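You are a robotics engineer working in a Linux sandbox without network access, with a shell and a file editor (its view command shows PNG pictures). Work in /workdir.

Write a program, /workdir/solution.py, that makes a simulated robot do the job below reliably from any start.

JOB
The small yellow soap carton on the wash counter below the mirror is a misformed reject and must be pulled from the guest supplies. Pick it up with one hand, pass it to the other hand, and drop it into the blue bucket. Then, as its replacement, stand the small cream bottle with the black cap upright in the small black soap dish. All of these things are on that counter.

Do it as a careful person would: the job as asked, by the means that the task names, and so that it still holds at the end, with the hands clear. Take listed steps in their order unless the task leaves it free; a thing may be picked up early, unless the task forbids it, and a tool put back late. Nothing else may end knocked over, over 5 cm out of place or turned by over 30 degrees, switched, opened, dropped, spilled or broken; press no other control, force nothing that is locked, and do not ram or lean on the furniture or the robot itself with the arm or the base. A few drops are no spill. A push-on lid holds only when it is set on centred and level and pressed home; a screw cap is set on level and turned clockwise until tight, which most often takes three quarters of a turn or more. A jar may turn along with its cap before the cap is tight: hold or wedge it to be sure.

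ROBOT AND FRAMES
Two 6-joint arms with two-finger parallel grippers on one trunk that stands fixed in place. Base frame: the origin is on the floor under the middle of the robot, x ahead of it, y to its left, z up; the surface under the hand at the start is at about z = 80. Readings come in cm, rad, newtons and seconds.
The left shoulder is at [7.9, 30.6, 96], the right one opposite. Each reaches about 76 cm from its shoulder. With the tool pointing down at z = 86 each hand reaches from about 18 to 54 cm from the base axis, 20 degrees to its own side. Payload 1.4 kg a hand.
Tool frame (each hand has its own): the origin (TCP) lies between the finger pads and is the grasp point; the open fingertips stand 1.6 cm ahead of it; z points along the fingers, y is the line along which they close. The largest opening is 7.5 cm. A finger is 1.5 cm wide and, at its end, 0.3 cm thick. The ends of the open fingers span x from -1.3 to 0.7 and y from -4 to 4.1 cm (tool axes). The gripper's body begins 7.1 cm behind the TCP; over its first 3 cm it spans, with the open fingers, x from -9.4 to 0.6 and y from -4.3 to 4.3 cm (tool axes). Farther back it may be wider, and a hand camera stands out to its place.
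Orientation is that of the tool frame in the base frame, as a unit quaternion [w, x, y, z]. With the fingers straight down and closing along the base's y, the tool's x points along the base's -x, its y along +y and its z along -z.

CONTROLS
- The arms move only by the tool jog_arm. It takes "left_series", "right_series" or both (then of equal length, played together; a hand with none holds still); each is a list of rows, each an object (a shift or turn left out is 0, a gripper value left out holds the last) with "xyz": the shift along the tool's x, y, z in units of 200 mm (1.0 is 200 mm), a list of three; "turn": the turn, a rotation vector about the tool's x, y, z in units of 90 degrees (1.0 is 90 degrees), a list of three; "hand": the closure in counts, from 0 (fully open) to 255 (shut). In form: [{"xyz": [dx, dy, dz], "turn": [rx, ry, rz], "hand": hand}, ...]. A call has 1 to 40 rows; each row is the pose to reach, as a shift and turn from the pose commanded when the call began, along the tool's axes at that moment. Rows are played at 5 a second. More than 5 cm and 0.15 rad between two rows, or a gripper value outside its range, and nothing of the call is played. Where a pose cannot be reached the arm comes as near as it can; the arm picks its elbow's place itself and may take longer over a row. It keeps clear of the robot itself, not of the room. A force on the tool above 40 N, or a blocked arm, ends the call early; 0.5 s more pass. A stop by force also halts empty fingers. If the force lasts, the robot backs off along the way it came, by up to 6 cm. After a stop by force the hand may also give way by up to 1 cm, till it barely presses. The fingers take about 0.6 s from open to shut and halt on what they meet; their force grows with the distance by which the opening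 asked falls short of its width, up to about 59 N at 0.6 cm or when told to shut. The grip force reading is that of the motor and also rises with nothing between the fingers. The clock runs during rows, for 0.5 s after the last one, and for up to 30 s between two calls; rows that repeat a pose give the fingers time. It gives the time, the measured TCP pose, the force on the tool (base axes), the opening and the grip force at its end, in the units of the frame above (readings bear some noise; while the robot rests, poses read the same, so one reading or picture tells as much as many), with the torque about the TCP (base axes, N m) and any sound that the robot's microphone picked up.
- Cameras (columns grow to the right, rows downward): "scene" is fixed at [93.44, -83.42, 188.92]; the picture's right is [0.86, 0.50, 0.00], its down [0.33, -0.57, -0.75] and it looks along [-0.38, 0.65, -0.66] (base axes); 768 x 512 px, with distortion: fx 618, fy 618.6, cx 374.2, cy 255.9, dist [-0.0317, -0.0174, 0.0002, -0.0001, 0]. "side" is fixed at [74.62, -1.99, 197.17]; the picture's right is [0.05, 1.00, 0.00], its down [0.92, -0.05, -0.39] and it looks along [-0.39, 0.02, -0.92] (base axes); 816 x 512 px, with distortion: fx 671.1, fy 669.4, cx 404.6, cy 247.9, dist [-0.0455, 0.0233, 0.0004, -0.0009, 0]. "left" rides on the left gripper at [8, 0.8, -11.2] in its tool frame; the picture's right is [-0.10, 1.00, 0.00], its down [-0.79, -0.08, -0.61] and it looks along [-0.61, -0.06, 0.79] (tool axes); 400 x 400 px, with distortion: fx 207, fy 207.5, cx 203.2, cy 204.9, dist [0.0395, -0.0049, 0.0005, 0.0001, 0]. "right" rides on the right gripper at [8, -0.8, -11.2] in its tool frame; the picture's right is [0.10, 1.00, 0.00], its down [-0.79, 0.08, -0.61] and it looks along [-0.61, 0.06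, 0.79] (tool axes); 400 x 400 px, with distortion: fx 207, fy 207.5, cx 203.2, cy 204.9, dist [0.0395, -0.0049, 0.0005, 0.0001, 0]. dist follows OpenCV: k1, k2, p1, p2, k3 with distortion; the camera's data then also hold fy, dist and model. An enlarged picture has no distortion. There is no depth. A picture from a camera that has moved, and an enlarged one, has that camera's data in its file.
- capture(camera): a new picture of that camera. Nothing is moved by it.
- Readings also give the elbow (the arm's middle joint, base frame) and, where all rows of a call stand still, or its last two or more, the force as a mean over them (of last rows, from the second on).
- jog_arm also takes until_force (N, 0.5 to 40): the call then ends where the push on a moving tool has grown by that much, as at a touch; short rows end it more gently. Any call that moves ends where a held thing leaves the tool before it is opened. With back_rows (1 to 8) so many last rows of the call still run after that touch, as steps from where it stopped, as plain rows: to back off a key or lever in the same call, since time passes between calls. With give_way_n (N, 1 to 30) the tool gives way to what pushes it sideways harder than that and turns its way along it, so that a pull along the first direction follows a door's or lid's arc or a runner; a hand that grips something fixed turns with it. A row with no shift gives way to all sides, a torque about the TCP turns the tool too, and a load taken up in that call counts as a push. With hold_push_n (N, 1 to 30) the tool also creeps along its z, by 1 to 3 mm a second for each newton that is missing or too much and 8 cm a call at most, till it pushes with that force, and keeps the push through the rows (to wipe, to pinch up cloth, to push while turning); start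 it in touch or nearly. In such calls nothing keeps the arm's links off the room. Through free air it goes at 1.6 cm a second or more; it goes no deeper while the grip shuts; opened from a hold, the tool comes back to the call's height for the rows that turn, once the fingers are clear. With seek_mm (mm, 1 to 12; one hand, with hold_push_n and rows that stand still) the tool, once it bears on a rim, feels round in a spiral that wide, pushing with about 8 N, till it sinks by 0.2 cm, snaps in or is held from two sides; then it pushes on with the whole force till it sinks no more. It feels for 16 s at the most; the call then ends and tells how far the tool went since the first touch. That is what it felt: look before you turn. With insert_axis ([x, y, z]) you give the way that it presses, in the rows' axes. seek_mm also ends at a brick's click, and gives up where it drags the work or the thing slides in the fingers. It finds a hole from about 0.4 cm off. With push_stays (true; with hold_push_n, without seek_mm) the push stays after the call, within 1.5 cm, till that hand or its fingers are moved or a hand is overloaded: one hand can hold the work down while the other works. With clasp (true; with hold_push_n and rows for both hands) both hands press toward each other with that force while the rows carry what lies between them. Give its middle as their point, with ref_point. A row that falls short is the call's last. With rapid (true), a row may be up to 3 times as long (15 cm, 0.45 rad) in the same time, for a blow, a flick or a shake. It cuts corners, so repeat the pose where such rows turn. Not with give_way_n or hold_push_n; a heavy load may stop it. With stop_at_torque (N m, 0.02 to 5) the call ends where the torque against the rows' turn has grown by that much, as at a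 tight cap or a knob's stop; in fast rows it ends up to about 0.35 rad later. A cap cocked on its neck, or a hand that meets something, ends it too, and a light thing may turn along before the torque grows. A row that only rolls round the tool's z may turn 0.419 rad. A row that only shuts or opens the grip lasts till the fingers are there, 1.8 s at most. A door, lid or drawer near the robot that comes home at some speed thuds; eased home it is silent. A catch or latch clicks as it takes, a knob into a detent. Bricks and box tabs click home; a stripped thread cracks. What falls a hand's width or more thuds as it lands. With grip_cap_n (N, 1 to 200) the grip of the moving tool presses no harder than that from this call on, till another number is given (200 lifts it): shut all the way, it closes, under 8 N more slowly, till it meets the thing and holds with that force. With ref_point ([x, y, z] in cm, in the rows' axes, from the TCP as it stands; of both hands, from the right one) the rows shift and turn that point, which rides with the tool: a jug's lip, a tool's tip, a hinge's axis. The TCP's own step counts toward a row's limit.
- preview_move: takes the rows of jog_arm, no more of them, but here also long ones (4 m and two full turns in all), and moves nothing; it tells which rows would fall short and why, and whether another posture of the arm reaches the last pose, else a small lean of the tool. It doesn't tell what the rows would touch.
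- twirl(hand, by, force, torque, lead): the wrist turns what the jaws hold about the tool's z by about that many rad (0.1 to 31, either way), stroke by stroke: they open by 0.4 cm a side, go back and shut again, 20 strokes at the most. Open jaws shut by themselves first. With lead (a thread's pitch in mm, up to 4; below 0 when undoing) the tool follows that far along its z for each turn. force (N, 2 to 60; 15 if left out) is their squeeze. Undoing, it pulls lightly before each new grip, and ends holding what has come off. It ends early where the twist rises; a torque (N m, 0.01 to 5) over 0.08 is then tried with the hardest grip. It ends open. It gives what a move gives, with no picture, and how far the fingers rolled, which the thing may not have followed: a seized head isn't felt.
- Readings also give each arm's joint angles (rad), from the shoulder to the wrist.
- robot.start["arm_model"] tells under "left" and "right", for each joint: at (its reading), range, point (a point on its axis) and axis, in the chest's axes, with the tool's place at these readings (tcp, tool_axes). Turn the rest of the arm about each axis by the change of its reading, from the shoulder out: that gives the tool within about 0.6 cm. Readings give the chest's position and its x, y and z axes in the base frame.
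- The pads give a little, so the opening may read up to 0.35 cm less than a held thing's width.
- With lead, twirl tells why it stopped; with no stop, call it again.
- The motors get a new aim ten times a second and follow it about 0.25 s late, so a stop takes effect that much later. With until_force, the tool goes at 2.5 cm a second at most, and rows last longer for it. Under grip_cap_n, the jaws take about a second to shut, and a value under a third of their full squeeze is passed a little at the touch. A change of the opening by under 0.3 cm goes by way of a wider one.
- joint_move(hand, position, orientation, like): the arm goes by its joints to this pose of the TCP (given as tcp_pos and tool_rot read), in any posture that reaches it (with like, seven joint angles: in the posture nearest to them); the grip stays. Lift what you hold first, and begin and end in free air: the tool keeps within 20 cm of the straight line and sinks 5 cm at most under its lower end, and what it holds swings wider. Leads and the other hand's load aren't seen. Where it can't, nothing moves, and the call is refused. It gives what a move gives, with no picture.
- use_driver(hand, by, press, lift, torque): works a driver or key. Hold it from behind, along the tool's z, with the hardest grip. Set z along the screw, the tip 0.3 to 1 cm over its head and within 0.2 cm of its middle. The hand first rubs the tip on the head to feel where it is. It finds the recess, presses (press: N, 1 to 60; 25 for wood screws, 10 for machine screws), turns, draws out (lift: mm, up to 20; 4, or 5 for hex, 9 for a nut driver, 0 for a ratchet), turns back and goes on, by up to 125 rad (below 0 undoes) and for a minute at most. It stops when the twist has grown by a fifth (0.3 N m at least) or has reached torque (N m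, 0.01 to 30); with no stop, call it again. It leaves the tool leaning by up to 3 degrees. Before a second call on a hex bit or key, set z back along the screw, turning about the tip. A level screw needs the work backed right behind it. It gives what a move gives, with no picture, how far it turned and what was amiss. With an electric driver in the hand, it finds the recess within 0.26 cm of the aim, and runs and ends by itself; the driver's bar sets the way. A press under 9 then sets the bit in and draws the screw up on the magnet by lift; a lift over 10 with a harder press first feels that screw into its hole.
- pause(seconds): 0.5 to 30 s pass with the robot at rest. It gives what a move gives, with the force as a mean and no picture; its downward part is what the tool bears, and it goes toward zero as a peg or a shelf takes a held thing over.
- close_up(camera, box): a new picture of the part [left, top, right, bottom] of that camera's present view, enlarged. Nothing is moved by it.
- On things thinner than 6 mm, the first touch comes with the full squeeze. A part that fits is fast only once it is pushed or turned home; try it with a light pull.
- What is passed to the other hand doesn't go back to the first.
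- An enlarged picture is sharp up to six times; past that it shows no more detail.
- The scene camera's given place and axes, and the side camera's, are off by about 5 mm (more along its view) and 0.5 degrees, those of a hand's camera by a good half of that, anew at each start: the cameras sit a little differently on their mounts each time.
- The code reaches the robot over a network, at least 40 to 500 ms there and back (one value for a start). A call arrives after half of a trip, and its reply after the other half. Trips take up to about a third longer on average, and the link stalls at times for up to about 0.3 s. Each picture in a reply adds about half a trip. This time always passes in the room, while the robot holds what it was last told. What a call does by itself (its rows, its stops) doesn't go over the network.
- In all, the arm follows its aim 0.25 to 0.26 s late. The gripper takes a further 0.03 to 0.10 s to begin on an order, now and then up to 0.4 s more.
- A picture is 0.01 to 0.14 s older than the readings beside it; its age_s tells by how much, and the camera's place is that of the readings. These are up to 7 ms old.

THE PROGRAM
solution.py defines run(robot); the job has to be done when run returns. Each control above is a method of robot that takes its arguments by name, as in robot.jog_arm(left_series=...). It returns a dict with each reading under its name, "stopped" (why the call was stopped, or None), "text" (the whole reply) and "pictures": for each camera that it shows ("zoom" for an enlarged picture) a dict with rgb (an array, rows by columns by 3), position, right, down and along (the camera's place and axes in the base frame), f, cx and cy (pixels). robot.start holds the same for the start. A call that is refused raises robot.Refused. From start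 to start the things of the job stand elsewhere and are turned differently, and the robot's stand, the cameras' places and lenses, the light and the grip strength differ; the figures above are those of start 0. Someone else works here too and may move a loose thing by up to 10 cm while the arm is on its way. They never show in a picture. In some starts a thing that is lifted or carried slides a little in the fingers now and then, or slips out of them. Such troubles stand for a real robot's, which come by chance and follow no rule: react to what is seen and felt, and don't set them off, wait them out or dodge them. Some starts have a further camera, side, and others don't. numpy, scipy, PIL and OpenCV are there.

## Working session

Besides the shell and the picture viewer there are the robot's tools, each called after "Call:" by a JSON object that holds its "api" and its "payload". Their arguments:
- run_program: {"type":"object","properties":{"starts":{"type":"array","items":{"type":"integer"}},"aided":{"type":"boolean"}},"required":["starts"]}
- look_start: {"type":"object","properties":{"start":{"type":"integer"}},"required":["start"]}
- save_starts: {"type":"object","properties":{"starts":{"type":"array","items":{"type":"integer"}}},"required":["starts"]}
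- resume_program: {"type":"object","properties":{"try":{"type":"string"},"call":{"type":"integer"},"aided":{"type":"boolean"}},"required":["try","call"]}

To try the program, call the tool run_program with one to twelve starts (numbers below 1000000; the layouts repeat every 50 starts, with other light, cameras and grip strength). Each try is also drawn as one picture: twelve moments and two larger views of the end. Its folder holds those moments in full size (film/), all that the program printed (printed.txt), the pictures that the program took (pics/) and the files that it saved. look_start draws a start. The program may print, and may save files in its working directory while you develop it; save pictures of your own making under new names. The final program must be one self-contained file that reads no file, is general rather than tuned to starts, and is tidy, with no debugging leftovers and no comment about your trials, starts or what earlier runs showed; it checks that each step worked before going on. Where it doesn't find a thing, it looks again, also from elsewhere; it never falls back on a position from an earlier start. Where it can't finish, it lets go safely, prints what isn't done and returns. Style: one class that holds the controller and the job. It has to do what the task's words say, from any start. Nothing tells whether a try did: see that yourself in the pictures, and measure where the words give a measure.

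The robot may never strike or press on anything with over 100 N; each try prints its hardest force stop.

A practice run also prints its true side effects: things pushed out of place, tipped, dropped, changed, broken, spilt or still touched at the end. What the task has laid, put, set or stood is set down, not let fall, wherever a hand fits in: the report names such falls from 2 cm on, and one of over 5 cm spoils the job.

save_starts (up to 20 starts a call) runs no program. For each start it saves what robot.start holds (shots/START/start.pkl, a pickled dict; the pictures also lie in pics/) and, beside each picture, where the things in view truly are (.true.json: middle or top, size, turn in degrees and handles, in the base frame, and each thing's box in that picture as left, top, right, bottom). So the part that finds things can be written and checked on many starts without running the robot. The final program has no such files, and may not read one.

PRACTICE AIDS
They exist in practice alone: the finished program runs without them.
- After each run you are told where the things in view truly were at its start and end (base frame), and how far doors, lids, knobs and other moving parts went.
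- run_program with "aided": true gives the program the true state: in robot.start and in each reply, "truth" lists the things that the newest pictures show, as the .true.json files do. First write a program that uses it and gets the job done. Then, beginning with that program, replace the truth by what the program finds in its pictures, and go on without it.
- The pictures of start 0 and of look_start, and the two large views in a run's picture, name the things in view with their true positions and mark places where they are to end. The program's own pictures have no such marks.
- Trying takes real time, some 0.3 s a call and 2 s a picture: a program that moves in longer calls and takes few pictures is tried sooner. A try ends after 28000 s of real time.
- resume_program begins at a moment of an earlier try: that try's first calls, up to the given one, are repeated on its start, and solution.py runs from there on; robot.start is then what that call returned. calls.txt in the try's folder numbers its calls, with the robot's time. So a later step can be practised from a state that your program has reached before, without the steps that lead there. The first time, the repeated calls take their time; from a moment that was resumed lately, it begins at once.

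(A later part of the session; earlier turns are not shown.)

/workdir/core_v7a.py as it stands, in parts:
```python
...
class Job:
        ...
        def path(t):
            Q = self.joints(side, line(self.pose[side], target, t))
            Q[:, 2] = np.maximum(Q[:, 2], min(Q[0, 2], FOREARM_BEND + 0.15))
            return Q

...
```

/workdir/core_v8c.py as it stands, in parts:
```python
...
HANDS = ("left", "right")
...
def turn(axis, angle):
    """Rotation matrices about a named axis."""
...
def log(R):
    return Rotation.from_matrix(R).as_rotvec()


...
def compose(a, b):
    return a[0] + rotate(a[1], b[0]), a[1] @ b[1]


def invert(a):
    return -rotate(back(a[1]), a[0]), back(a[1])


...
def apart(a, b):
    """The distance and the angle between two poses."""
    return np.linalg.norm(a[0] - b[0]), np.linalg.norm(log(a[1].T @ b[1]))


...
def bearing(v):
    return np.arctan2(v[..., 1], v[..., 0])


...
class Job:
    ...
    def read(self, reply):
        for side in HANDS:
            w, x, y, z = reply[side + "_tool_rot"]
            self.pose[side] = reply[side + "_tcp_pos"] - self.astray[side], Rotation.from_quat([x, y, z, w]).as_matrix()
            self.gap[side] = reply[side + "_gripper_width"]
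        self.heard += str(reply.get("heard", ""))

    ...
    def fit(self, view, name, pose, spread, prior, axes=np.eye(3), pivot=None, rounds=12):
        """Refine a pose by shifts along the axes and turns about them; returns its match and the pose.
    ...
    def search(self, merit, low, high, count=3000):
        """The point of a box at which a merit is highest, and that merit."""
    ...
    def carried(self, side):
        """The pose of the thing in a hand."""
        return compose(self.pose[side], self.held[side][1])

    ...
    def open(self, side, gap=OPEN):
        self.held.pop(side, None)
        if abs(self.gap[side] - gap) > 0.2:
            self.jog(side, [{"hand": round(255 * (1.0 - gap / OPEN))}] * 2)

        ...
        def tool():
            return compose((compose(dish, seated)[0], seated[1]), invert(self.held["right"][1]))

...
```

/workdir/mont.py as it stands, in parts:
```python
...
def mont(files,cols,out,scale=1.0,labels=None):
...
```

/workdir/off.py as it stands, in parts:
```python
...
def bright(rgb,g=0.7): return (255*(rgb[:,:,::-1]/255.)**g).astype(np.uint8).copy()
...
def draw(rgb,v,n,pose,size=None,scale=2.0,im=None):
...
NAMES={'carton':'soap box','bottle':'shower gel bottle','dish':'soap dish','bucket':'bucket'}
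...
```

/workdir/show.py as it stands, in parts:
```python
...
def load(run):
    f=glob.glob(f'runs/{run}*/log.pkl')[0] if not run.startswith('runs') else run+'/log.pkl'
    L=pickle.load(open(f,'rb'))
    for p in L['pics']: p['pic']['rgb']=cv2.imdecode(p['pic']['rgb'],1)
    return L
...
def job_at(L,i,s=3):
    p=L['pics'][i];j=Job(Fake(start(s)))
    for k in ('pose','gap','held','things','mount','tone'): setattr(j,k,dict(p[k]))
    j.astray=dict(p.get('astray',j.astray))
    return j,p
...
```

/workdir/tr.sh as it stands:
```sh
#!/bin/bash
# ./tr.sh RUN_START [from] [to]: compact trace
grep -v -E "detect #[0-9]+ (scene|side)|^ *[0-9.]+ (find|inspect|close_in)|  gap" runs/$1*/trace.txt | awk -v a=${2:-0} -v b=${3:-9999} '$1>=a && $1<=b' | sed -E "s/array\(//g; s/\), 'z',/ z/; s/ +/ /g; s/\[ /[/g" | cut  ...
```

View /workdir/v/m1.png

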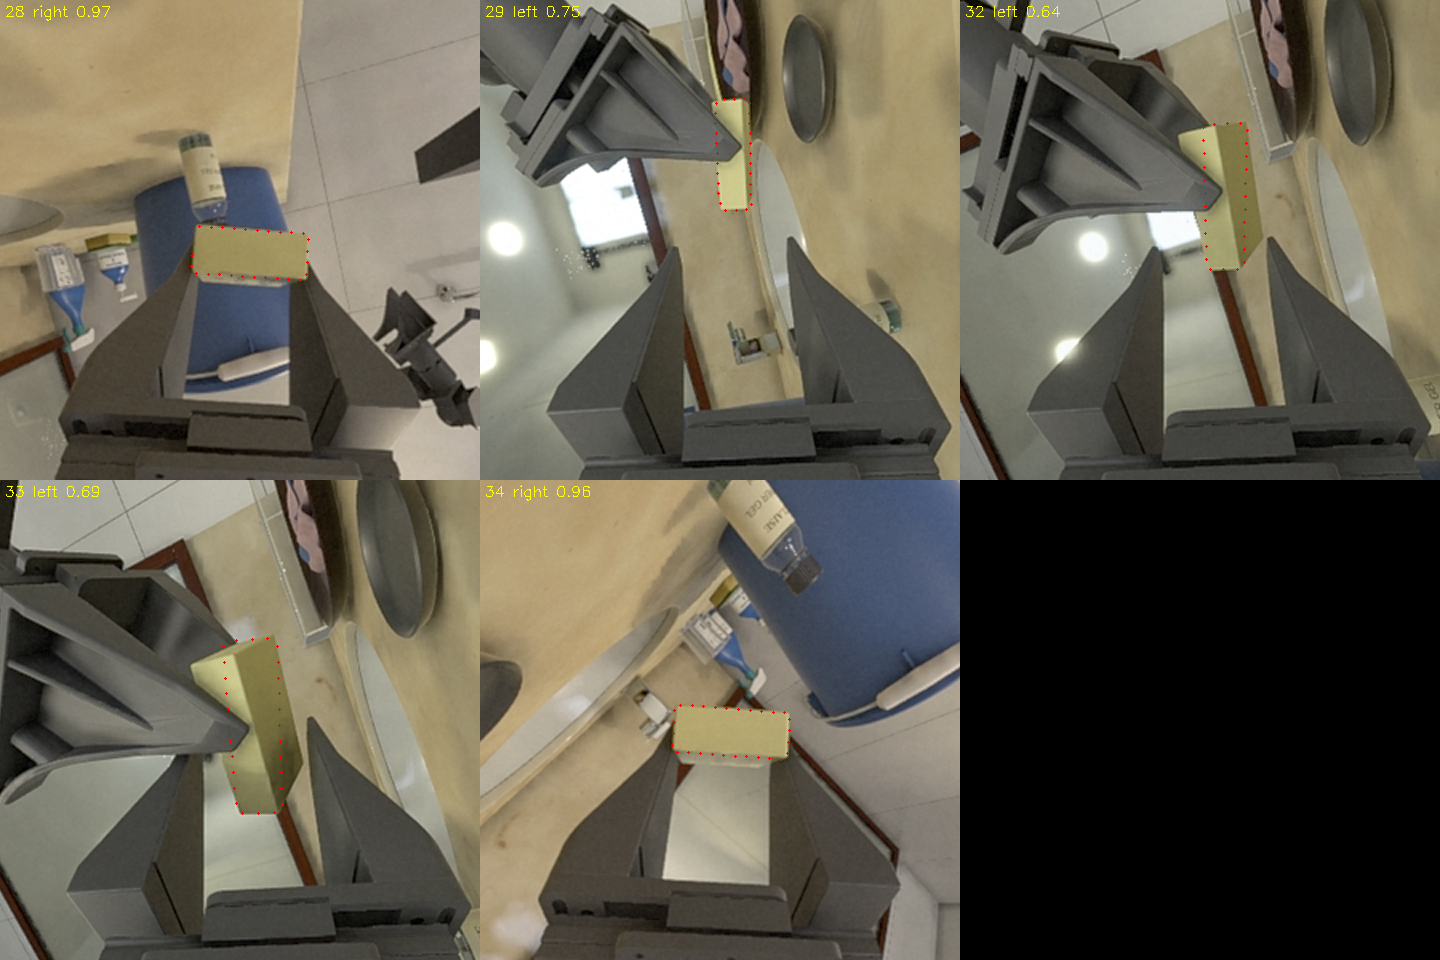

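```bash
cd /workdir && for r in 154 158; do grep -n -B14 -A3 '!!' runs/036_start$r/trace.txt | sed -E "s/array\(//g; s/ +/ /g; s/\[ /[/g" | cut -c1-140; echo; done; ./tr.sh 036_start153 100 540 | grep -v -E "move|astray|fit #.*left carton" | head -120
```

```text
30- 14.3 gap {'left': 7.49, 'right': 7.49}
31- 14.3 travel right ([42. , -12.62, 88.35]), 'z', [0.46, 0.35, -0.82]))
32- 21.9 detect #10 scene bucket 0.74 [57.33 16.93 93.3 ] err [-0.67 0.63 0.1 ] swing [0. 0. 0.]
33- 21.9 detect #11 side bucket 0.89 [57.98 16.87 93.3 ] err [-0.02 0.57 0.1 ] swing [0. 0. 0.]
34- 21.9 detect #10 scene dish 0.64 [56.04 -33.29 80.8 ] err [-0.76 0.31 0. ] swing [0. 0. 0.]
35- 21.9 detect #11 side dish 0.81 [56.79 -32.54 80.8 ] err [-0.01 1.06 0. ] swing [0. 0. 0.]
36- 21.9 detect #10 scene bottle 0.65 [60.03 -9.88 84.65] err [-0.87 0.42 0.15] swing [0. 0. 0.]
37- 21.9 detect #11 side bottle 0.73 [60.83 -9.51 84.65] err [-0.07 0.79 0.15] swing [0. 0. 0.]
38- 21.9 detect #12 right carton 0.96 [44.23 -11.7 81.07] err [0.43 0.4 0.27] swing [-2.7 -1.2 -0. ]
39- 21.9 align right 
40- 21.9 astray {'left': [0.85, -0.11, 0.22]), 'right': [0.85, -0.11, 0.22])}
41- 21.9 close_in right carton ([43.53, -11.92, 80.86]), 'z', [-0.02, 0.05, 1. ])) ([-1.72, 0. , 1. ]), 'z', [0.57, 0. , -0.82])) 
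42- 26.1 move right at [42.23 -13.01 84.85] off [-0.01 0.02 0.03] 0.5 F [0.3 -0.1 1.1]
43- 26.1 fit #13 right carton 0.03 [43.65 -12.01 80.9 ] err [-5.75 6.89 0.1 ] swing [-0. 0.1 0. ]
44: 26.1 !! the right hand does not see the carton where it was
45- 26.1 open right 7.5
46- 26.1 gap {'left': 7.49, 'right': 7.49}
47- 28.8 move right at [42.03 -13.28 88.11] off [-0.21 -0.25 -0.29] 0.4 F [-0.7 0.3 -3.4]

31- 15.3 travel right ([50.87, -8.51, 88.35]), 'z', [0.51, 0.26, -0.82]))
32- 25.0 detect #10 scene bucket 0.68 [60.81 19.82 93.3 ] err [0.21 -0.38 0.1 ] swing [0. 0. 0.]
33- 25.0 detect #11 side bucket 0.89 [60.73 20.12 93.3 ] err [0.13 -0.08 0.1 ] swing [0. 0. 0.]
34- 25.0 detect #10 scene dish 0.67 [46.34 -23.11 80.8 ] err [0.04 -0.11 0. ] swing [0. 0. 0.]
35- 25.0 detect #11 side dish 0.00 [46.51 -22.9 80.8 ] err [0.21 0.1 0. ] swing [0. 0. 0.]
36- 25.0 detect #10 scene bottle 0.38 [64.86 -4.38 84.65] err [0.06 -0.08 0.15] swing [0. 0. 0.]
37- 25.0 detect #11 side bottle 0.62 [65.01 -4.22 84.65] err [0.21 0.08 0.15] swing [0. 0. 0.]
38- 25.0 detect #12 right carton 0.96 [52.61 -7.61 81.18] err [0.41 0.09 0.38] swing [0.1 1.5 -0. ]
39- 25.0 align right 
40- 25.0 astray {'left': [0.2 , 0.11, 0.33]), 'right': [0.2 , 0.11, 0.33])}
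41- 25.0 close_in right carton ([52.21, -7.72, 80.81]), 'z', [0.03, -0. , 1. ])) ([-1.72, 0. , 1. ]), 'z', [0.57, -0. , -0.82])) 
42- 30.1 move right at [50.57 -8.55 84.57] off [-0.14 -0.04 -0.21] 0.5 F [-2.8 -0.5 2.1]
43- 32.2 move right at [50.73 -8.52 84.65] off [0.02 -0.01 -0.13] 0.4 F [0.1 1.2 -0.5]
44- 32.2 fit #13 right carton 0.08 [52.22 -7.86 80.65] err [6.92 -4.16 -0.15] swing [-0.8 -0.3 0. ]
45: 32.2 !! the right hand does not see the carton where it was
46- 32.2 open right 7.5
47- 32.2 gap {'left': 7.51, 'right': 7.51}
48- 35.3 move right at [50.58 -8.58 88.09] off [-0.13 -0.07 -0.27] 0.5 F [0.1 -0.8 -2.6]

 105.2 travel left ([56.18, 20.37, 109. ] z [0.68, -0.04, -0.73]))
 115.1 open left
 116.7 reply None thud 7.46 7.5
 116.7 travel left ([22.39, 41.09, 107.86] z [0.43, 0. , -0.9 ]))
 125.6 pick bottle
 125.6 travel left ([22.39, 41.09, 107.86] z [0.43, 0. , -0.9 ]))
 125.6 open right 7.5
 125.6 travel right ([59.73, -8.26, 86.65] z [0.41, 0.71, -0.57]))
 136.4 detect #34 right bottle 0.54 [64.04 -0.82 84.73] err [-0.06 -0.22 0.23] swing [0.6 1.4 0. ]
 136.4 align right 
 141.5 fit #35 right bottle 0.68 [63.75 -0.99 84.75] err [-0.35 -0.39 0.25] swing [1.4 0.1 -0. ]
 144.8 fit #36 right bottle 0.49 [63.7 -0.9 84.72] err [-0.4 -0.3 0.22] swing [-0.2 0.4 -0. ]
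 144.8 grasp right bottle ([63.7 , -0.9 , 84.72] z [0., 0., 1.])) 3.1
 152.0 FORCE [1.6, 0.6, 0.2] [13.4, 4.2, -2.0]
 152.0 fit #37 right bottle 0.47 [63.55 -0.99 86.84] err [-0.05 0.11 0.64] swing [2.5 2.6 -0.1]
 152.0 fit #37 right bottle 0.53 [63.31 -1.41 86.7 ] err [-0.29 -0.31 0.5 ] swing [3.9 1.3 -0.2]
 152.0 grip [0.53 0.01 0.61] [63. -111. -36.] true [1.09 -0.17 0.91] tilt 14
 152.0 stand_bottle
 152.0 travel right ([58.65, -26.26, 89.42] z [0.4 , 0.73, -0.56]))
 162.7 fit #38 right bottle 0.57 [58.62 -26.45 88.22] err [-0.08 -0.85 0.12] swing [5.8 0.6 -0.2]
 162.7 fit #38 right bottle 0.58 [58.61 -26.46 88.21] err [-0.09 -0.86 0.11] swing [6.1 0.3 -0.2]
 162.7 grip [0.86 0.01 0.33] [63. -111. -36.] true [0.56 0.31 0.98] tilt 16
 162.7 travel right ([55.28, -38.26, 89.55] z [0.4 , 0.73, -0.56]))
 171.0 fit #41 right bottle 0.54 [55.17 -38.6 88.78] err [-0.23 -1.1 -0.12] swing [5.9 0.3 -0.2]
 171.0 fit #41 right bottle 0.54 [55.16 -38.62 88.78] err [-0.24 -1.12 -0.12] swing [6. 0.2 -0.2]
 171.0 grip [0.94 0.02 0.3 ] [63. -111. -36.] true [0.28 0.33 1.04] tilt 16
 171.0 detect #42 right dish 0.63 [57.22 -36.23 80.31] err [0.02 -2.03 -0.49] swing [1.5 3. 0. ]
 179.2 fit #43 right dish 0.58 [56.7 -35.87 80.4 ] err [-0.5 -1.67 -0.4 ] swing [-1.9 -0.6 -0. ]
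 179.2 fit #44 right bottle 0.60 [56.88 -36.35 86.19] err [-0.22 -1.05 -0.01] swing [7.1 -0.4 -0.2]
 179.2 grip [0.91 -0. 0.27] [63. -111. -36.] true [0.37 0.28 1.01] tilt 16
 179.2 release right ([57.05, -35.61, 85.65] z [0.4 , 0.73, -0.56])) ([57.22, -36.23, 84.66]), 'z', [0., 0., 1.]))
 182.6 open right
 188.5 detect #45 right bottle 0.19 [56.95 -33.9 84.46] err [2.15 5.7 1.66] swing [-0.7 -0.9 0. ]
 188.5 !! the right hand does not see the bottle where it was
 188.5 travel left ([22.39, 41.09, 107.86] z [0.43, 0. , -0.9 ]))
 188.5 travel right ([31.63, -33.39, 105.69] z [0.41, 0.15, -0.9 ]))
 196.4 detect #48 right bottle 0.33 [56.55 -40.03 81.51] err [1.75 -0.43 -1.29] swing [-0.1 0.3 -0. ]
 196.4 pick bottle
 196.4 travel left ([22.39, 41.09, 107.86] z [0.43, 0. , -0.9 ]))
 196.4 open right 5.4
 207.2 travel right ([55.64, -40.11, 88.41] z [0.32, 0.34, -0.88]))
 213.5 detect #51 right bottle 0.33 [55.48 -39.02 82.48] err [0.68 0.58 -0.32] swing [1. 0.7 0. ]
 213.5 align right 
 213.5 travel left ([22.39, 41.09, 107.86] z [0.43, 0. , -0.9 ]))
 213.5 open right 5.4
 213.5 travel right ([55.56, -40.05, 88.41] z [0.11, 0.25, -0.96]))
 229.5 detect #54 right bottle 0.31 [55.47 -40.2 81.52] err [0.67 -0.6 -1.28] swing [0.2 -0.7 0. ]
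 229.5 align right 
 229.5 detect #55 right bottle 0.31 [55.44 -40.36 81.44] err [0.64 -0.76 -1.36] swing [0.1 -0.6 0. ]
 229.5 detect #56 right dish 0.83 [57.06 -36.79 79.51] err [-0.14 -2.59 -1.29] swing [-0.8 -0.6 0. ]
 238.9 fit #57 right bottle 0.31 [55.51 -40.36 81.5 ] err [0.71 -0.76 -1.3 ] swing [0.3 -0.2 -0. ]
 244.8 grasp right bottle ([55.51, -40.35, 81.5 ] z [0.49, 0.87, 0. ])) 3.1
 251.0 fit #58 right bottle 0.27 [55.39 -39.87 86.75] err [1.09 -0.37 -1.25] swing [1.1 -0.6 -4.5]
 251.0 fit #58 right bottle 0.27 [55.42 -39.79 86.76] err [1.12 -0.29 -1.24] swing [-0.4 0.2 -4.6]
 251.0 fit #58 right bottle 0.25 [55.38 -39.97 86.61] err [1.08 -0.47 -1.39] swing [7.2 -3.9 -2.7]
 251.0 grip [-0.4 -0. 0.18] [-107. 1. -144.] true [0.25 -1.2 -0.98] tilt 110
 251.0 set_down right
 251.0 travel right ([47.86, -18.26, 84.84] z [-0.11, 0.27, -0.96])) 
 260.5 fit #59 right bottle 0.22 [47.88 -18.17 84.85] err [-1.72 0.13 -1.35] swing [0.7 0.3 -4. ]
 260.5 fit #59 right bottle 0.22 [47.7 -18.15 85. ] err [-1.9 0.15 -1.2 ] swing [0.1 0. -1.4]
 260.5 fit #59 right bottle 0.20 [47.88 -18.16 84.89] err [-1.72 0.14 -1.31] swing [4.6 2. -2.9]
 260.5 grip [-0.4 -0. 0.18] [-107. 1. -144.] true [-0.32 1.58 -1.27] tilt 109
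 260.5 release right ([47.86, -18.26, 81.84] z [-0.11, 0.27, -0.96])) ([48. , -18.56, 81.55]), 'z', [-0.41, 0.91, 0. ]))
 263.9 open right
 268.7 travel left ([22.39, 41.09, 107.86] z [0.43, 0. , -0.9 ]))
 268.7 travel right ([31.54, -34.83, 104.71] z [0.41, 0.15, -0.9 ]))
 279.2 detect #64 right bottle 0.44 [52.61 -19.73 81.05] err [0.91 -3.33 -0.45] swing [-0.4 1.7 0. ]
 279.2 pick bottle
 279.2 travel left ([22.39, 41.09, 107.86] z [0.43, 0. , -0.9 ]))
 279.2 open right 5.4
 290.8 travel right ([52.09, -18.47, 88.32] z [0.35, -0.6 , -0.72]))
 298.2 detect #67 right bottle 0.44 [51.51 -18.76 80.75] err [-0.19 -2.36 -0.75] swing [0.8 -0.3 0. ]
 298.2 align right 
 308.7 fit #68 right bottle 0.45 [52.04 -18.32 81.3 ] err [0.34 -1.92 -0.2 ] swing [2.4 1.3 -0. ]
 314.7 grasp right bottle ([52.04, -18.31, 81.29] z [0.46, -0.89, 0. ])) 3.1
 320.8 reply stopped in row 11 (right hand): the held thing left the tool; the commanded pose is now the measured one None 7.46 0.32
 320.8 !! the bottle slipped out of the right hand
 320.8 open right 7.5
 328.6 travel left ([22.39, 41.09, 107.86] z [0.43, 0. , -0.9 ]))
 328.6 travel right ([31.97, -34.28, 105.52] z [0.41, 0.15, -0.9 ]))
 336.7 detect #71 right bottle 0.51 [50.83 -20.1 81.15] err [1.43 -2.2 -0.45] swing [-1. 0.8 0. ]
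 336.7 pick bottle
 336.7 travel left ([22.39, 41.09, 107.86] z [0.43, 0. , -0.9 ]))
 336.7 open right 5.4
 349.7 travel right ([49.98, -19.59, 87.92] z [0.33, -0.61, -0.72]))
 357.7 detect #74 right bottle 0.47 [49.91 -19.9 81.14] err [0.51 -2. -0.46] swing [1.3 1.2 -0. ]
 357.7 align right 
 366.9 fit #75 right bottle 0.48 [49.67 -19.32 81.32] err [0.27 -1.42 -0.28] swing [1.1 0.9 -0. ]
 373.1 grasp right bottle ([49.67, -19.32, 81.32] z [0.51, -0.86, 0. ])) 3.1
 379.0 grip [0.26 0. -0.11] [-0. -49. 1.] true [4.54 1.01 2.98] tilt 90
 379.0 set_down right
 379.0 travel right ([48. , -16.29, 84.64] z [-0.23, 0.61, -0.76])) 
 396.7 grip [0.26 0. -0.11] [-0. -49. 1.] true [3.64 -0.6 1.33] tilt 90
 396.7 release right ([48. , -16.29, 81.64] z [-0.23, 0.61, -0.76])) ([48.1 , -16.54, 81.55]), 'z', [-0.37, 0.93, 0. ]))
 399.2 open right
 403.9 pick bottle
 403.9 travel left ([22.39, 41.09, 107.86] z [0.43, 0. , -0.9 ]))
 403.9 open right 5.4
 410.5 travel right ([47.99, -16.26, 88.32] z [0.25, -0.65, -0.72]))
 424.2 detect #80 right bottle 0.45 [48.54 -15.26 81.46] err [-0.16 -0.96 -0.14] swing [0.7 -0.3 -0. ]
 424.2 align right 
 430.7 fit #81 right bottle 0.44 [48.1 -16.43 81.43] err [-0.6 -2.13 -0.17] swing [1.2 0.5 0. ]
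 436.8 grasp right bottle ([48.1 , -16.43, 81.43] z [-0.38, 0.93, 0. ])) 3.1
 442.6 grip [-0.06 -0. 0.32] [-164. 1. -73.] true [4.75 1.7 3.01] tilt 90
 442.6 set_down right
 442.6 travel right ([47.85, -16.44, 87.91] z [0.55, -0.5 , -0.67])) 
 462.9 grip [-0.06 -0. 0.32] [-164. 1. -73.] true [-5.1 -2.07 3.81] tilt 90
 462.9 release right ([47.85, -16.44, 84.91] z [0.55, -0.5 , -0.67])) ([48. , -16.58, 84.65]), 'z', [0., 0., 1.]))
 465.0 open right
 470.8 pick bottle
 470.8 travel left ([22.39, 41.09, 107.86] z [0.43, 0. , -0.9 ]))
 470.8 open right 7.5
 470.8 travel right ([40.29, -19.38, 86.65] z [0.63, 0.23, -0.74]))
 482.6 detect #86 right bottle 0.54 [49.78 -16.12 84.44] err [0.78 -2.52 -0.06] swing [2.1 1.5 0. ]
 482.6 align right 
 488.1 fit #87 right bottle 0.70 [47.46 -16.55 84.58] err [-1.54 -2.95 0.08] swing [-0.3 -1.1 -0. ]
 491.2 fit #88 right bottle 0.62 [47.08 -16.38 84.63] err [-1.92 -2.78 0.13] swing [0.2 -0.1 0. ]
 491.2 grasp right bottle ([47.08, -16.38, 84.63] z [0., 0., 1.])) 3.1
 498.5 fit #89 right bottle 0.41 [46.87 -16.6 87.61] err [-1.63 -2.8 0.01] swing [3.4 -2.7 -0.2]
 498.5 fit #89 right bottle 0.41 [46.87 -16.6 87.6 ] err [-1.63 -2.8 0. ] swing [3.4 -2.6 -0.2]
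```

```bash
cd /workdir && export OMP_NUM_THREADS=1 && python - <<'E'
import glob,re
from collections import Counter
rows=[]
for f in sorted(glob.glob('runs/0[123]*/trace.txt')):
    n=int(f.split('/')[1][:3])
    if n<19: continue
    T=open(f).read().split('\n');held=None;seq=[]
    for l in T:
        if ' grasp ' in l:
            if seq: rows.append((f.split('/')[1],seq))
            seq=[];held='bottle' if 'bottle' in l and re.search(r"'z', \[[ -]*0\.\d*\s*, [ -]*0\.\d*\s*, +1",l) else None
        m=re.search(r'grip .* tilt (\d+)',l)
        if m and held: seq.append(int(m.group(1)))
        if held and '!!' in l: seq.append(l.split('!!')[1][:25]);held=None
    if seq: rows.append((f.split('/')[1],seq))
print(len(rows))
c=Counter()
for r,s in rows:
    t=[x for x in s if isinstance(x,int)]
    if t: c[min(t[-1],20)]+=1
    if (t and max(t)>5) or len(t)!=len(s): print(r,s)
print(sorted(c.items()))
E
python - <<'E'
from show import *
L=load('runs/036_start153')
ims=[];lab=[]
for i in (36,37,38,44):
    p=L['pics'][i];f=[f for f in L['fits'] if f['index']==i][-1]
    im=cv2.resize(bright(p['pic']['rgb']),None,fx=2,fy=2,interpolation=cv2.INTER_CUBIC)
    draw(p['pic']['rgb'],f['lens'],'bottle',f['pose'],None,2,im)
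    ims.append(im[100:620,220:600]);lab.append(f'{i} {p["cam"]} {f["score"]:.2f}')
mont(ims,4,'v/m1.png',1,lab)
E
```

```text
0
[]
```

View /workdir/v/m1.png

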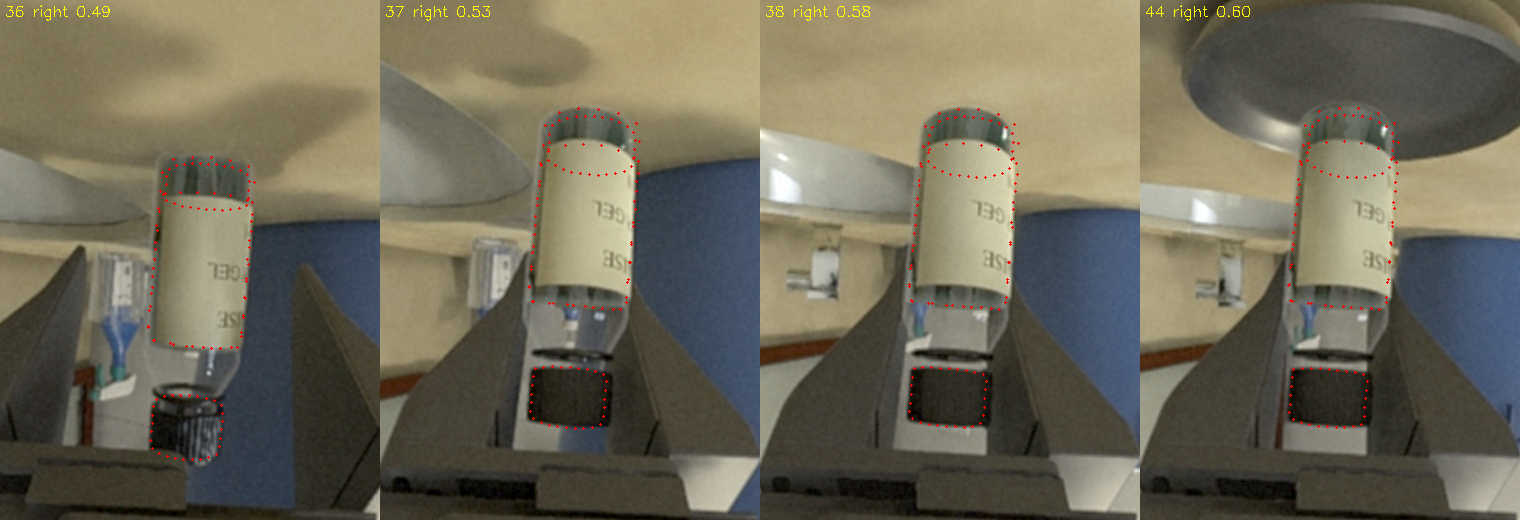

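```bash
cd /workdir && export OMP_NUM_THREADS=1 && cat > t_lean.py <<'E'
"""per standing-bottle grasp: true tilts at each inspect, measured slide from the grasp"""
from show import *
import os
rows=[]
for run in sorted(os.listdir('runs')):
    if not run[:3].isdigit() or int(run[:3])<19 or not os.path.exists(f'runs/{run}/log.pkl'): continue
    L=pickle.load(open(f'runs/{run}/log.pkl','rb'));P=L['pics']
    cur=None
    for i,p in enumerate(P):
        h=p['held'].get('right')
        if not h or h[0]!='bottle':
            cur=None;continue
        if p['cam']!='right' or not any(f['index']==i and f['name']=='bottle' for f in L['fits']): continue
        T=[t for t in p['truth'] or [] if t['name']==NAMES['bottle'] and 'centre' in t]
        if cur is None:
            up=(p['pose']['right'][1]@h[1][1])[2,2]>0.9
            cur=dict(run=run,before=i-1,idx=[],tilt=[],up=up,grip0=h[1],after=[]);rows.append(cur)
        cur['idx'].append(i);cur['tilt'].append(T[0]['tilt'] if T else -1)
        nxt=P[i+1]['held'].get('right') if i+1<len(P) else None
        cur['after'].append(nxt[1] if nxt and nxt[0]=='bottle' else None)
rows=[r for r in rows if r['up']]
pickle.dump(rows,open('v/lean.pkl','wb'))
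print(len(rows))
from collections import Counter
print(sorted(Counter(min(int(r['tilt'][-1]),20) for r in rows).items()))
for r in rows:
    d=[None if a is None else round(float(apart(a,r['grip0'])[0]),1) for a in r['after']]
    if max(r['tilt'])>5 or max([x or 0 for x in d])>0.7: print(r['run'],r['idx'],r['tilt'],d)
E
python t_lean.py
```

```text
89
[(0, 14), (1, 40), (2, 22), (3, 8), (4, 1), (5, 2), (16, 1), (19, 1)]
022_start53 [38, 39, 41, 44] [1, 1, 2, 2] [0.9, 0.9, 0.9, None]
029_start77 [17, 18] [1, 2] [1.0, None]
029_start78 [42] [19] [None]
029_start78 [64, 65, 68, 71] [1, 1, 2, 2] [0.1, 0.3, 1.1, None]
033_start30 [40, 41, 44, 47] [1, 1, 3, 3] [0.6, 0.8, 0.9, None]
034_start185 [40, 41, 45] [1, 1, 1] [1.0, 1.0, None]
034_start86 [52, 53, 56, 59] [1, 1, 1, 1] [0.7, 0.8, 0.8, None]
036_start153 [37, 38, 41, 44] [14, 16, 16, 16] [1.1, 1.3, 1.4, None]
036_start159 [42, 43, 46, 49] [2, 0, 0, 1] [0.6, 0.9, 0.9, None]
```

```bash
cd /workdir && export OMP_NUM_THREADS=1 OPENBLAS_NUM_THREADS=1 MALLOC_TRIM_THRESHOLD_=1000000000 MALLOC_MMAP_THRESHOLD_=1000000000 && cat > t_lean2.py <<'E'
"""wide in-hand fit of the bottle: measured swing about the jaws' line against the true tilt"""
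from show import *
from multiprocessing import Pool
rows=pickle.load(open('v/lean.pkl','rb'))
def swing(j,p,grip,sw):
    view=j.view('right',p['pic'],'bottle');tool=j.pose['right']
    axes=tool[1]@turn('y',np.arctan2(grip[1][0,2],grip[1][2,2]))
    spread=np.array([0.3,0.15,1.0,0.06,sw,0.03])
    s,seen,_=j.fit(view,'bottle',compose(tool,grip),spread,1.25*spread,axes,tool[0])
    g=compose(invert(tool),seen)
    a=lambda g:np.arctan2(g[1][0,2],g[1][2,2])
    return s,np.degrees((a(g)-a(grip)+np.pi)%(2*np.pi)-np.pi)
def one(r):
    L=load('runs/'+r['run']);out=[]
    for i in (r['idx'][0],r['idx'][-1]):
        j,p=job_at(L,i)
        for seed in range(2): out.append(swing(j,p,r['grip0'],0.25))
    j,p=job_at(L,r['before'])
    pre=[swing(j,p,r['grip0'],0.25) for _ in range(2)]
    return r['run'],r['tilt'],np.array(out),np.array(pre)
if __name__=='__main__':
    with Pool(2) as pool: R=pool.map(one,rows,1)
    ok=[r for r in R if max(r[1])<6]
    A=np.array([r[2][:,1] for r in ok]);B=np.array([r[3][:,1] for r in ok])
    print('after',A.mean(),A.std(),np.percentile(A,[1,5,50,95,99]));print('before',B.mean(),B.std(),np.percentile(B,[1,5,50,95,99]))
    D=A[:,:2]-B;print('diff',D.mean(),D.std(),np.percentile(D,[1,5,50,95,99]))
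    for r in R:
        if max(r[1])>5 or np.abs(r[2][:,1]-A.mean()).max()>8: print(r[0],r[1],r[2][:,1].round(0),r[2][:,0],'pre',r[3][:,1].round(0))
E
time python t_lean2.py
```

```text
after 3.5170633538176905 6.833276266496622 [-9.43 -6.42  4.02 14.36 15.74]
before 1.1173590105669622 5.424855421758792 [-11.4   -6.71   0.05  10.46  13.75]
diff 3.6043065397801186 6.999294195047127 [-5.59 -4.31  1.02 18.27 21.05]
019_start50 [2, 0, 0, 0] [12. 11.  2.  5.] [0.41 0.4  0.48 0.42] pre [2. 2.]
019_start52 [2, 1, 2, 2] [12. 12. -8. 10.] [0.59 0.59 0.34 0.49] pre [-11. -11.]
019_start65 [2, 0, 0, 0] [ -7.  -7. -14. -14.] [0.37 0.37 0.45 0.44] pre [-4. -4.]
022_start55 [3, 2, 3, 3] [13. 13.  8.  8.] [0.44 0.44 0.34 0.33] pre [-6. -6.]
022_start62 [1, 1, 3, 2] [13. 12. -9. -9.] [0.36 0.36 0.35 0.35] pre [-3. -3.]
022_start63 [1, 1, 1, 1] [-5. -4. -5. 11.] [0.4  0.41 0.26 0.3 ] pre [1. 1.]
028_start25 [1, 1, 1, 0] [-6. -7. -5. -5.] [0.48 0.49 0.43 0.43] pre [-4. -4.]
028_start28 [2, 1, 2, 2] [ 4.  4. 12.  4.] [0.32 0.33 0.3  0.32] pre [4. 5.]
029_start20 [1, 1, 1, 0] [13. 13. 14.  5.] [0.5  0.5  0.43 0.4 ] pre [6. 6.]
029_start77 [1, 1, 1, 1] [-4. -4. -5. -4.] [0.49 0.49 0.44 0.44] pre [-2. -2.]
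029_start78 [19] [-5. -5. -5. -5.] [0.49 0.48 0.49 0.48] pre [3. 3.]
030_start51 [3] [-5. -5. -5. -5.] [0.41 0.41 0.41 0.41] pre [-3. -4.]
030_start71 [2, 0, 0, 0] [-6. -6. -5. -5.] [0.38 0.37 0.41 0.41] pre [-3. -3.]
030_start75 [1, 1, 2, 1] [15. 15.  6.  5.] [0.51 0.51 0.27 0.31] pre [-6. -5.]
032_start35 [1, 1, 0] [-1. -1. -5. -5.] [0.65 0.65 0.64 0.64] pre [17.  2.]
033_start35 [1, 1, 1] [ 6. 16. -5. -0.] [0.47 0.52 0.46 0.47] pre [2. 2.]
033_start77 [2, 0, 1, 2] [-4. -5. -4. -4.] [0.43 0.42 0.41 0.41] pre [-1. -1.]
034_start127 [2, 1] [  7.   7.  10. -11.] [0.46 0.46 0.43 0.37] pre [7. 7.]
034_start135 [2, 1, 2] [14. 14. 12. 12.] [0.39 0.39 0.36 0.36] pre [6. 6.]
034_start185 [1, 1, 1] [16. 14.  8. -1.] [0.46 0.47 0.36 0.34] pre [-2. -2.]
034_start81 [3, 1, 1, 0] [12. 11. 11. 10.] [0.43 0.45 0.33 0.33] pre [13. 13.]
034_start82 [2, 1, 2, 1] [-9. -8. -8. -8.] [0.46 0.49 0.37 0.37] pre [-7. -7.]
034_start86 [1, 1, 1, 1] [ 4.  4. 15.  3.] [0.4  0.4  0.34 0.33] pre [-2. -2.]
034_start89 [2, 0, 0, 1] [-7. -6. -5. -4.] [0.35 0.35 0.33 0.31] pre [-1. -1.]
035_start132 [2, 1, 2, 1] [-6. -6. -5. -5.] [0.45 0.45 0.36 0.35] pre [-6. -6.]
035_start136 [1, 1, 1, 1] [17. 17.  9.  9.] [0.46 0.46 0.35 0.35] pre [-3. -3.]
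035_start138 [2, 1, 1] [15. 15. -2. 14.] [0.47 0.47 0.31 0.41] pre [-2. -2.]
035_start188 [1, 0, 2] [14. 15. 10. 11.] [0.51 0.5  0.48 0.49] pre [15.  3.]
035_start238 [1, 0, 1] [14. 14.  3.  3.] [0.4  0.4  0.39 0.39] pre [1. 3.]
035_start88 [1, 1, 1] [10. 10. 12. 13.] [0.34 0.34 0.35 0.35] pre [3. 3.]
036_start139 [2, 0, 0, 1] [ 7. 12. 13. 13.] [0.4  0.4  0.39 0.39] pre [0. 0.]
036_start151 [1, 1, 1, 2] [ 5.  6.  3. -5.] [0.32 0.33 0.37 0.38] pre [-1. -1.]
036_start152 [1, 1, 2, 5] [-9. -9. -5. -5.] [0.39 0.39 0.57 0.57] pre [-11. -11.]
036_start153 [14, 16, 16, 16] [-5. -5. -9. -9.] [0.55 0.54 0.64 0.64] pre [9. 9.]
036_start153 [2, 1, 1, 3] [-4. 15. -4. -4.] [0.4  0.36 0.51 0.5 ] pre [-1. -1.]
036_start155 [2, 3, 3, 2] [15.  8. -1.  1.] [0.46 0.41 0.34 0.34] pre [-5. -5.]
036_start157 [2, 1, 3, 4] [-8. -8. -6. -6.] [0.4 0.4 0.5 0.5] pre [-8. -8.]
036_start188 [1, 1, 1] [15. 15. 15. 15.] [0.54 0.53 0.5  0.51] pre [2. 3.]
real	1m17.716s
user	2m31.481s
sys	0m0.912s
```

```bash
cd /workdir && export OMP_NUM_THREADS=1 OPENBLAS_NUM_THREADS=1 MALLOC_TRIM_THRESHOLD_=1000000000 MALLOC_MMAP_THRESHOLD_=1000000000 && cat > t_lean3.py <<'E'
"""lean of the held bottle from the fixed cameras"""
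from show import *
from multiprocessing import Pool
rows=pickle.load(open('v/lean.pkl','rb'))
def swing(j,p,cam):
    view=j.view(cam,p['pic'],'bottle');tool=j.pose['right'];pose=j.carried('right')
    axes=turn('z',bearing(tool[1][:,1]))
    best=None
    for k in range(3):
        s,seen,_=j.fit(view,'bottle',pose,[0.9,0.9,0.7,0.15,0.02,0],[1.5,1.5,1.0,0.3,0.04,1],axes)
        if best is None or s>best[0]: best=s,seen
    s,seen=best
    return s,np.degrees(log(seen[1]@pose[1].T)@axes[:,0]),draw(p['pic']['rgb'],view,'bottle',seen,80,2.5)
def one(r):
    L=load('runs/'+r['run']);out=[]
    for i in range(r['idx'][0],r['idx'][-1]):
        cam=L['pics'][i]['cam']
        if cam in HANDS or any(o[0]==cam for o in out): continue
        j,p=job_at(L,i);out.append((cam,*swing(j,p,cam)))
    return r['run'],r['tilt'],out
if __name__=='__main__':
    with Pool(2) as pool: R=pool.map(one,rows,1)
    ims=[];lab=[]
    for cam in ('scene','side'):
        A=np.array([o[1:3] for r in R if max(r[1])<6 for o in r[2] if o[0]==cam])
        print(cam,len(A),'score',np.percentile(A[:,0],[5,50,95]),'swing',A[:,1].std(),np.percentile(A[:,1],[0,5,50,95,100]))
    for k,r in enumerate(R):
        for o in r[2]:
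            if max(r[1])>5 or abs(o[2])>8 or k%12==0:
                print(r[0],r[1],o[0],'%.2f %.0f'%o[1:3]);ims.append(o[3]);lab.append('%s %.2f %.0f'%(r[0][9:],o[1],o[2]))
    mont(ims[:32],8,'v/m1.png',1,lab[:32])
E
time python t_lean3.py
```

```text
scene 64 score [0.   0.09 0.28] swing 6.083135844921594 [-8.98 -5.14  1.6  13.64 22.14]
side 56 score [0.   0.12 0.23] swing 6.036429770445815 [-10.19  -6.22   0.01  12.97  18.73]
019_start50 [2, 0, 0, 0] scene 0.00 6
019_start50 [2, 0, 0, 0] side 0.00 0
019_start57 [1, 1, 2, 3] scene 0.23 22
019_start64 [1, 0, 0, 1] scene 0.10 13
019_start69 [2, 1, 2, 2] scene 0.14 -9
022_start62 [1, 1, 3, 2] scene 0.09 0
022_start64 [2, 0, 0, 0] scene 0.15 22
022_start68 [1, 1, 1, 1] scene 0.12 11
028_start25 [1, 1, 1, 0] scene 0.03 -8
030_start51 [2, 1, 2, 2] side 0.05 12
030_start60 [1, 0, 1, 1] side 0.17 12
030_start67 [1, 1, 1, 2] scene 0.19 10
030_start72 [0, 1, 1, 1] scene 0.22 12
030_start74 [1, 2, 4, 5] side 0.20 -9
030_start75 [1, 1, 2, 1] side 0.15 10
030_start76 [2, 0, 0, 1] scene 0.29 18
030_start79 [1, 1, 1, 1] side 0.11 9
033_start80 [0, 1, 3, 3] side 0.17 -10
034_start127 [1, 1, 1, 2] scene 0.04 12
034_start82 [2, 1, 2, 1] side 0.17 13
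034_start83 [1, 1, 2, 1] scene 0.11 3
034_start83 [1, 1, 2, 1] side 0.09 -0
034_start86 [1, 1, 1, 1] side 0.24 18
035_start132 [2, 1, 2, 1] scene 0.26 11
036_start139 [2, 0, 0, 1] side 0.13 11
036_start150 [1, 1, 1, 0] side 0.16 13
036_start152 [1, 1, 2, 5] side 0.18 19
036_start153 [14, 16, 16, 16] scene 0.01 -8
036_start153 [14, 16, 16, 16] side 0.20 4
036_start156 [1, 1, 1, 0] scene 0.00 -0
036_start156 [1, 1, 1, 0] side 0.13 4
036_start157 [2, 1, 3, 4] scene 0.32 14
real	0m47.077s
user	1m32.031s
sys	0m0.923s
```

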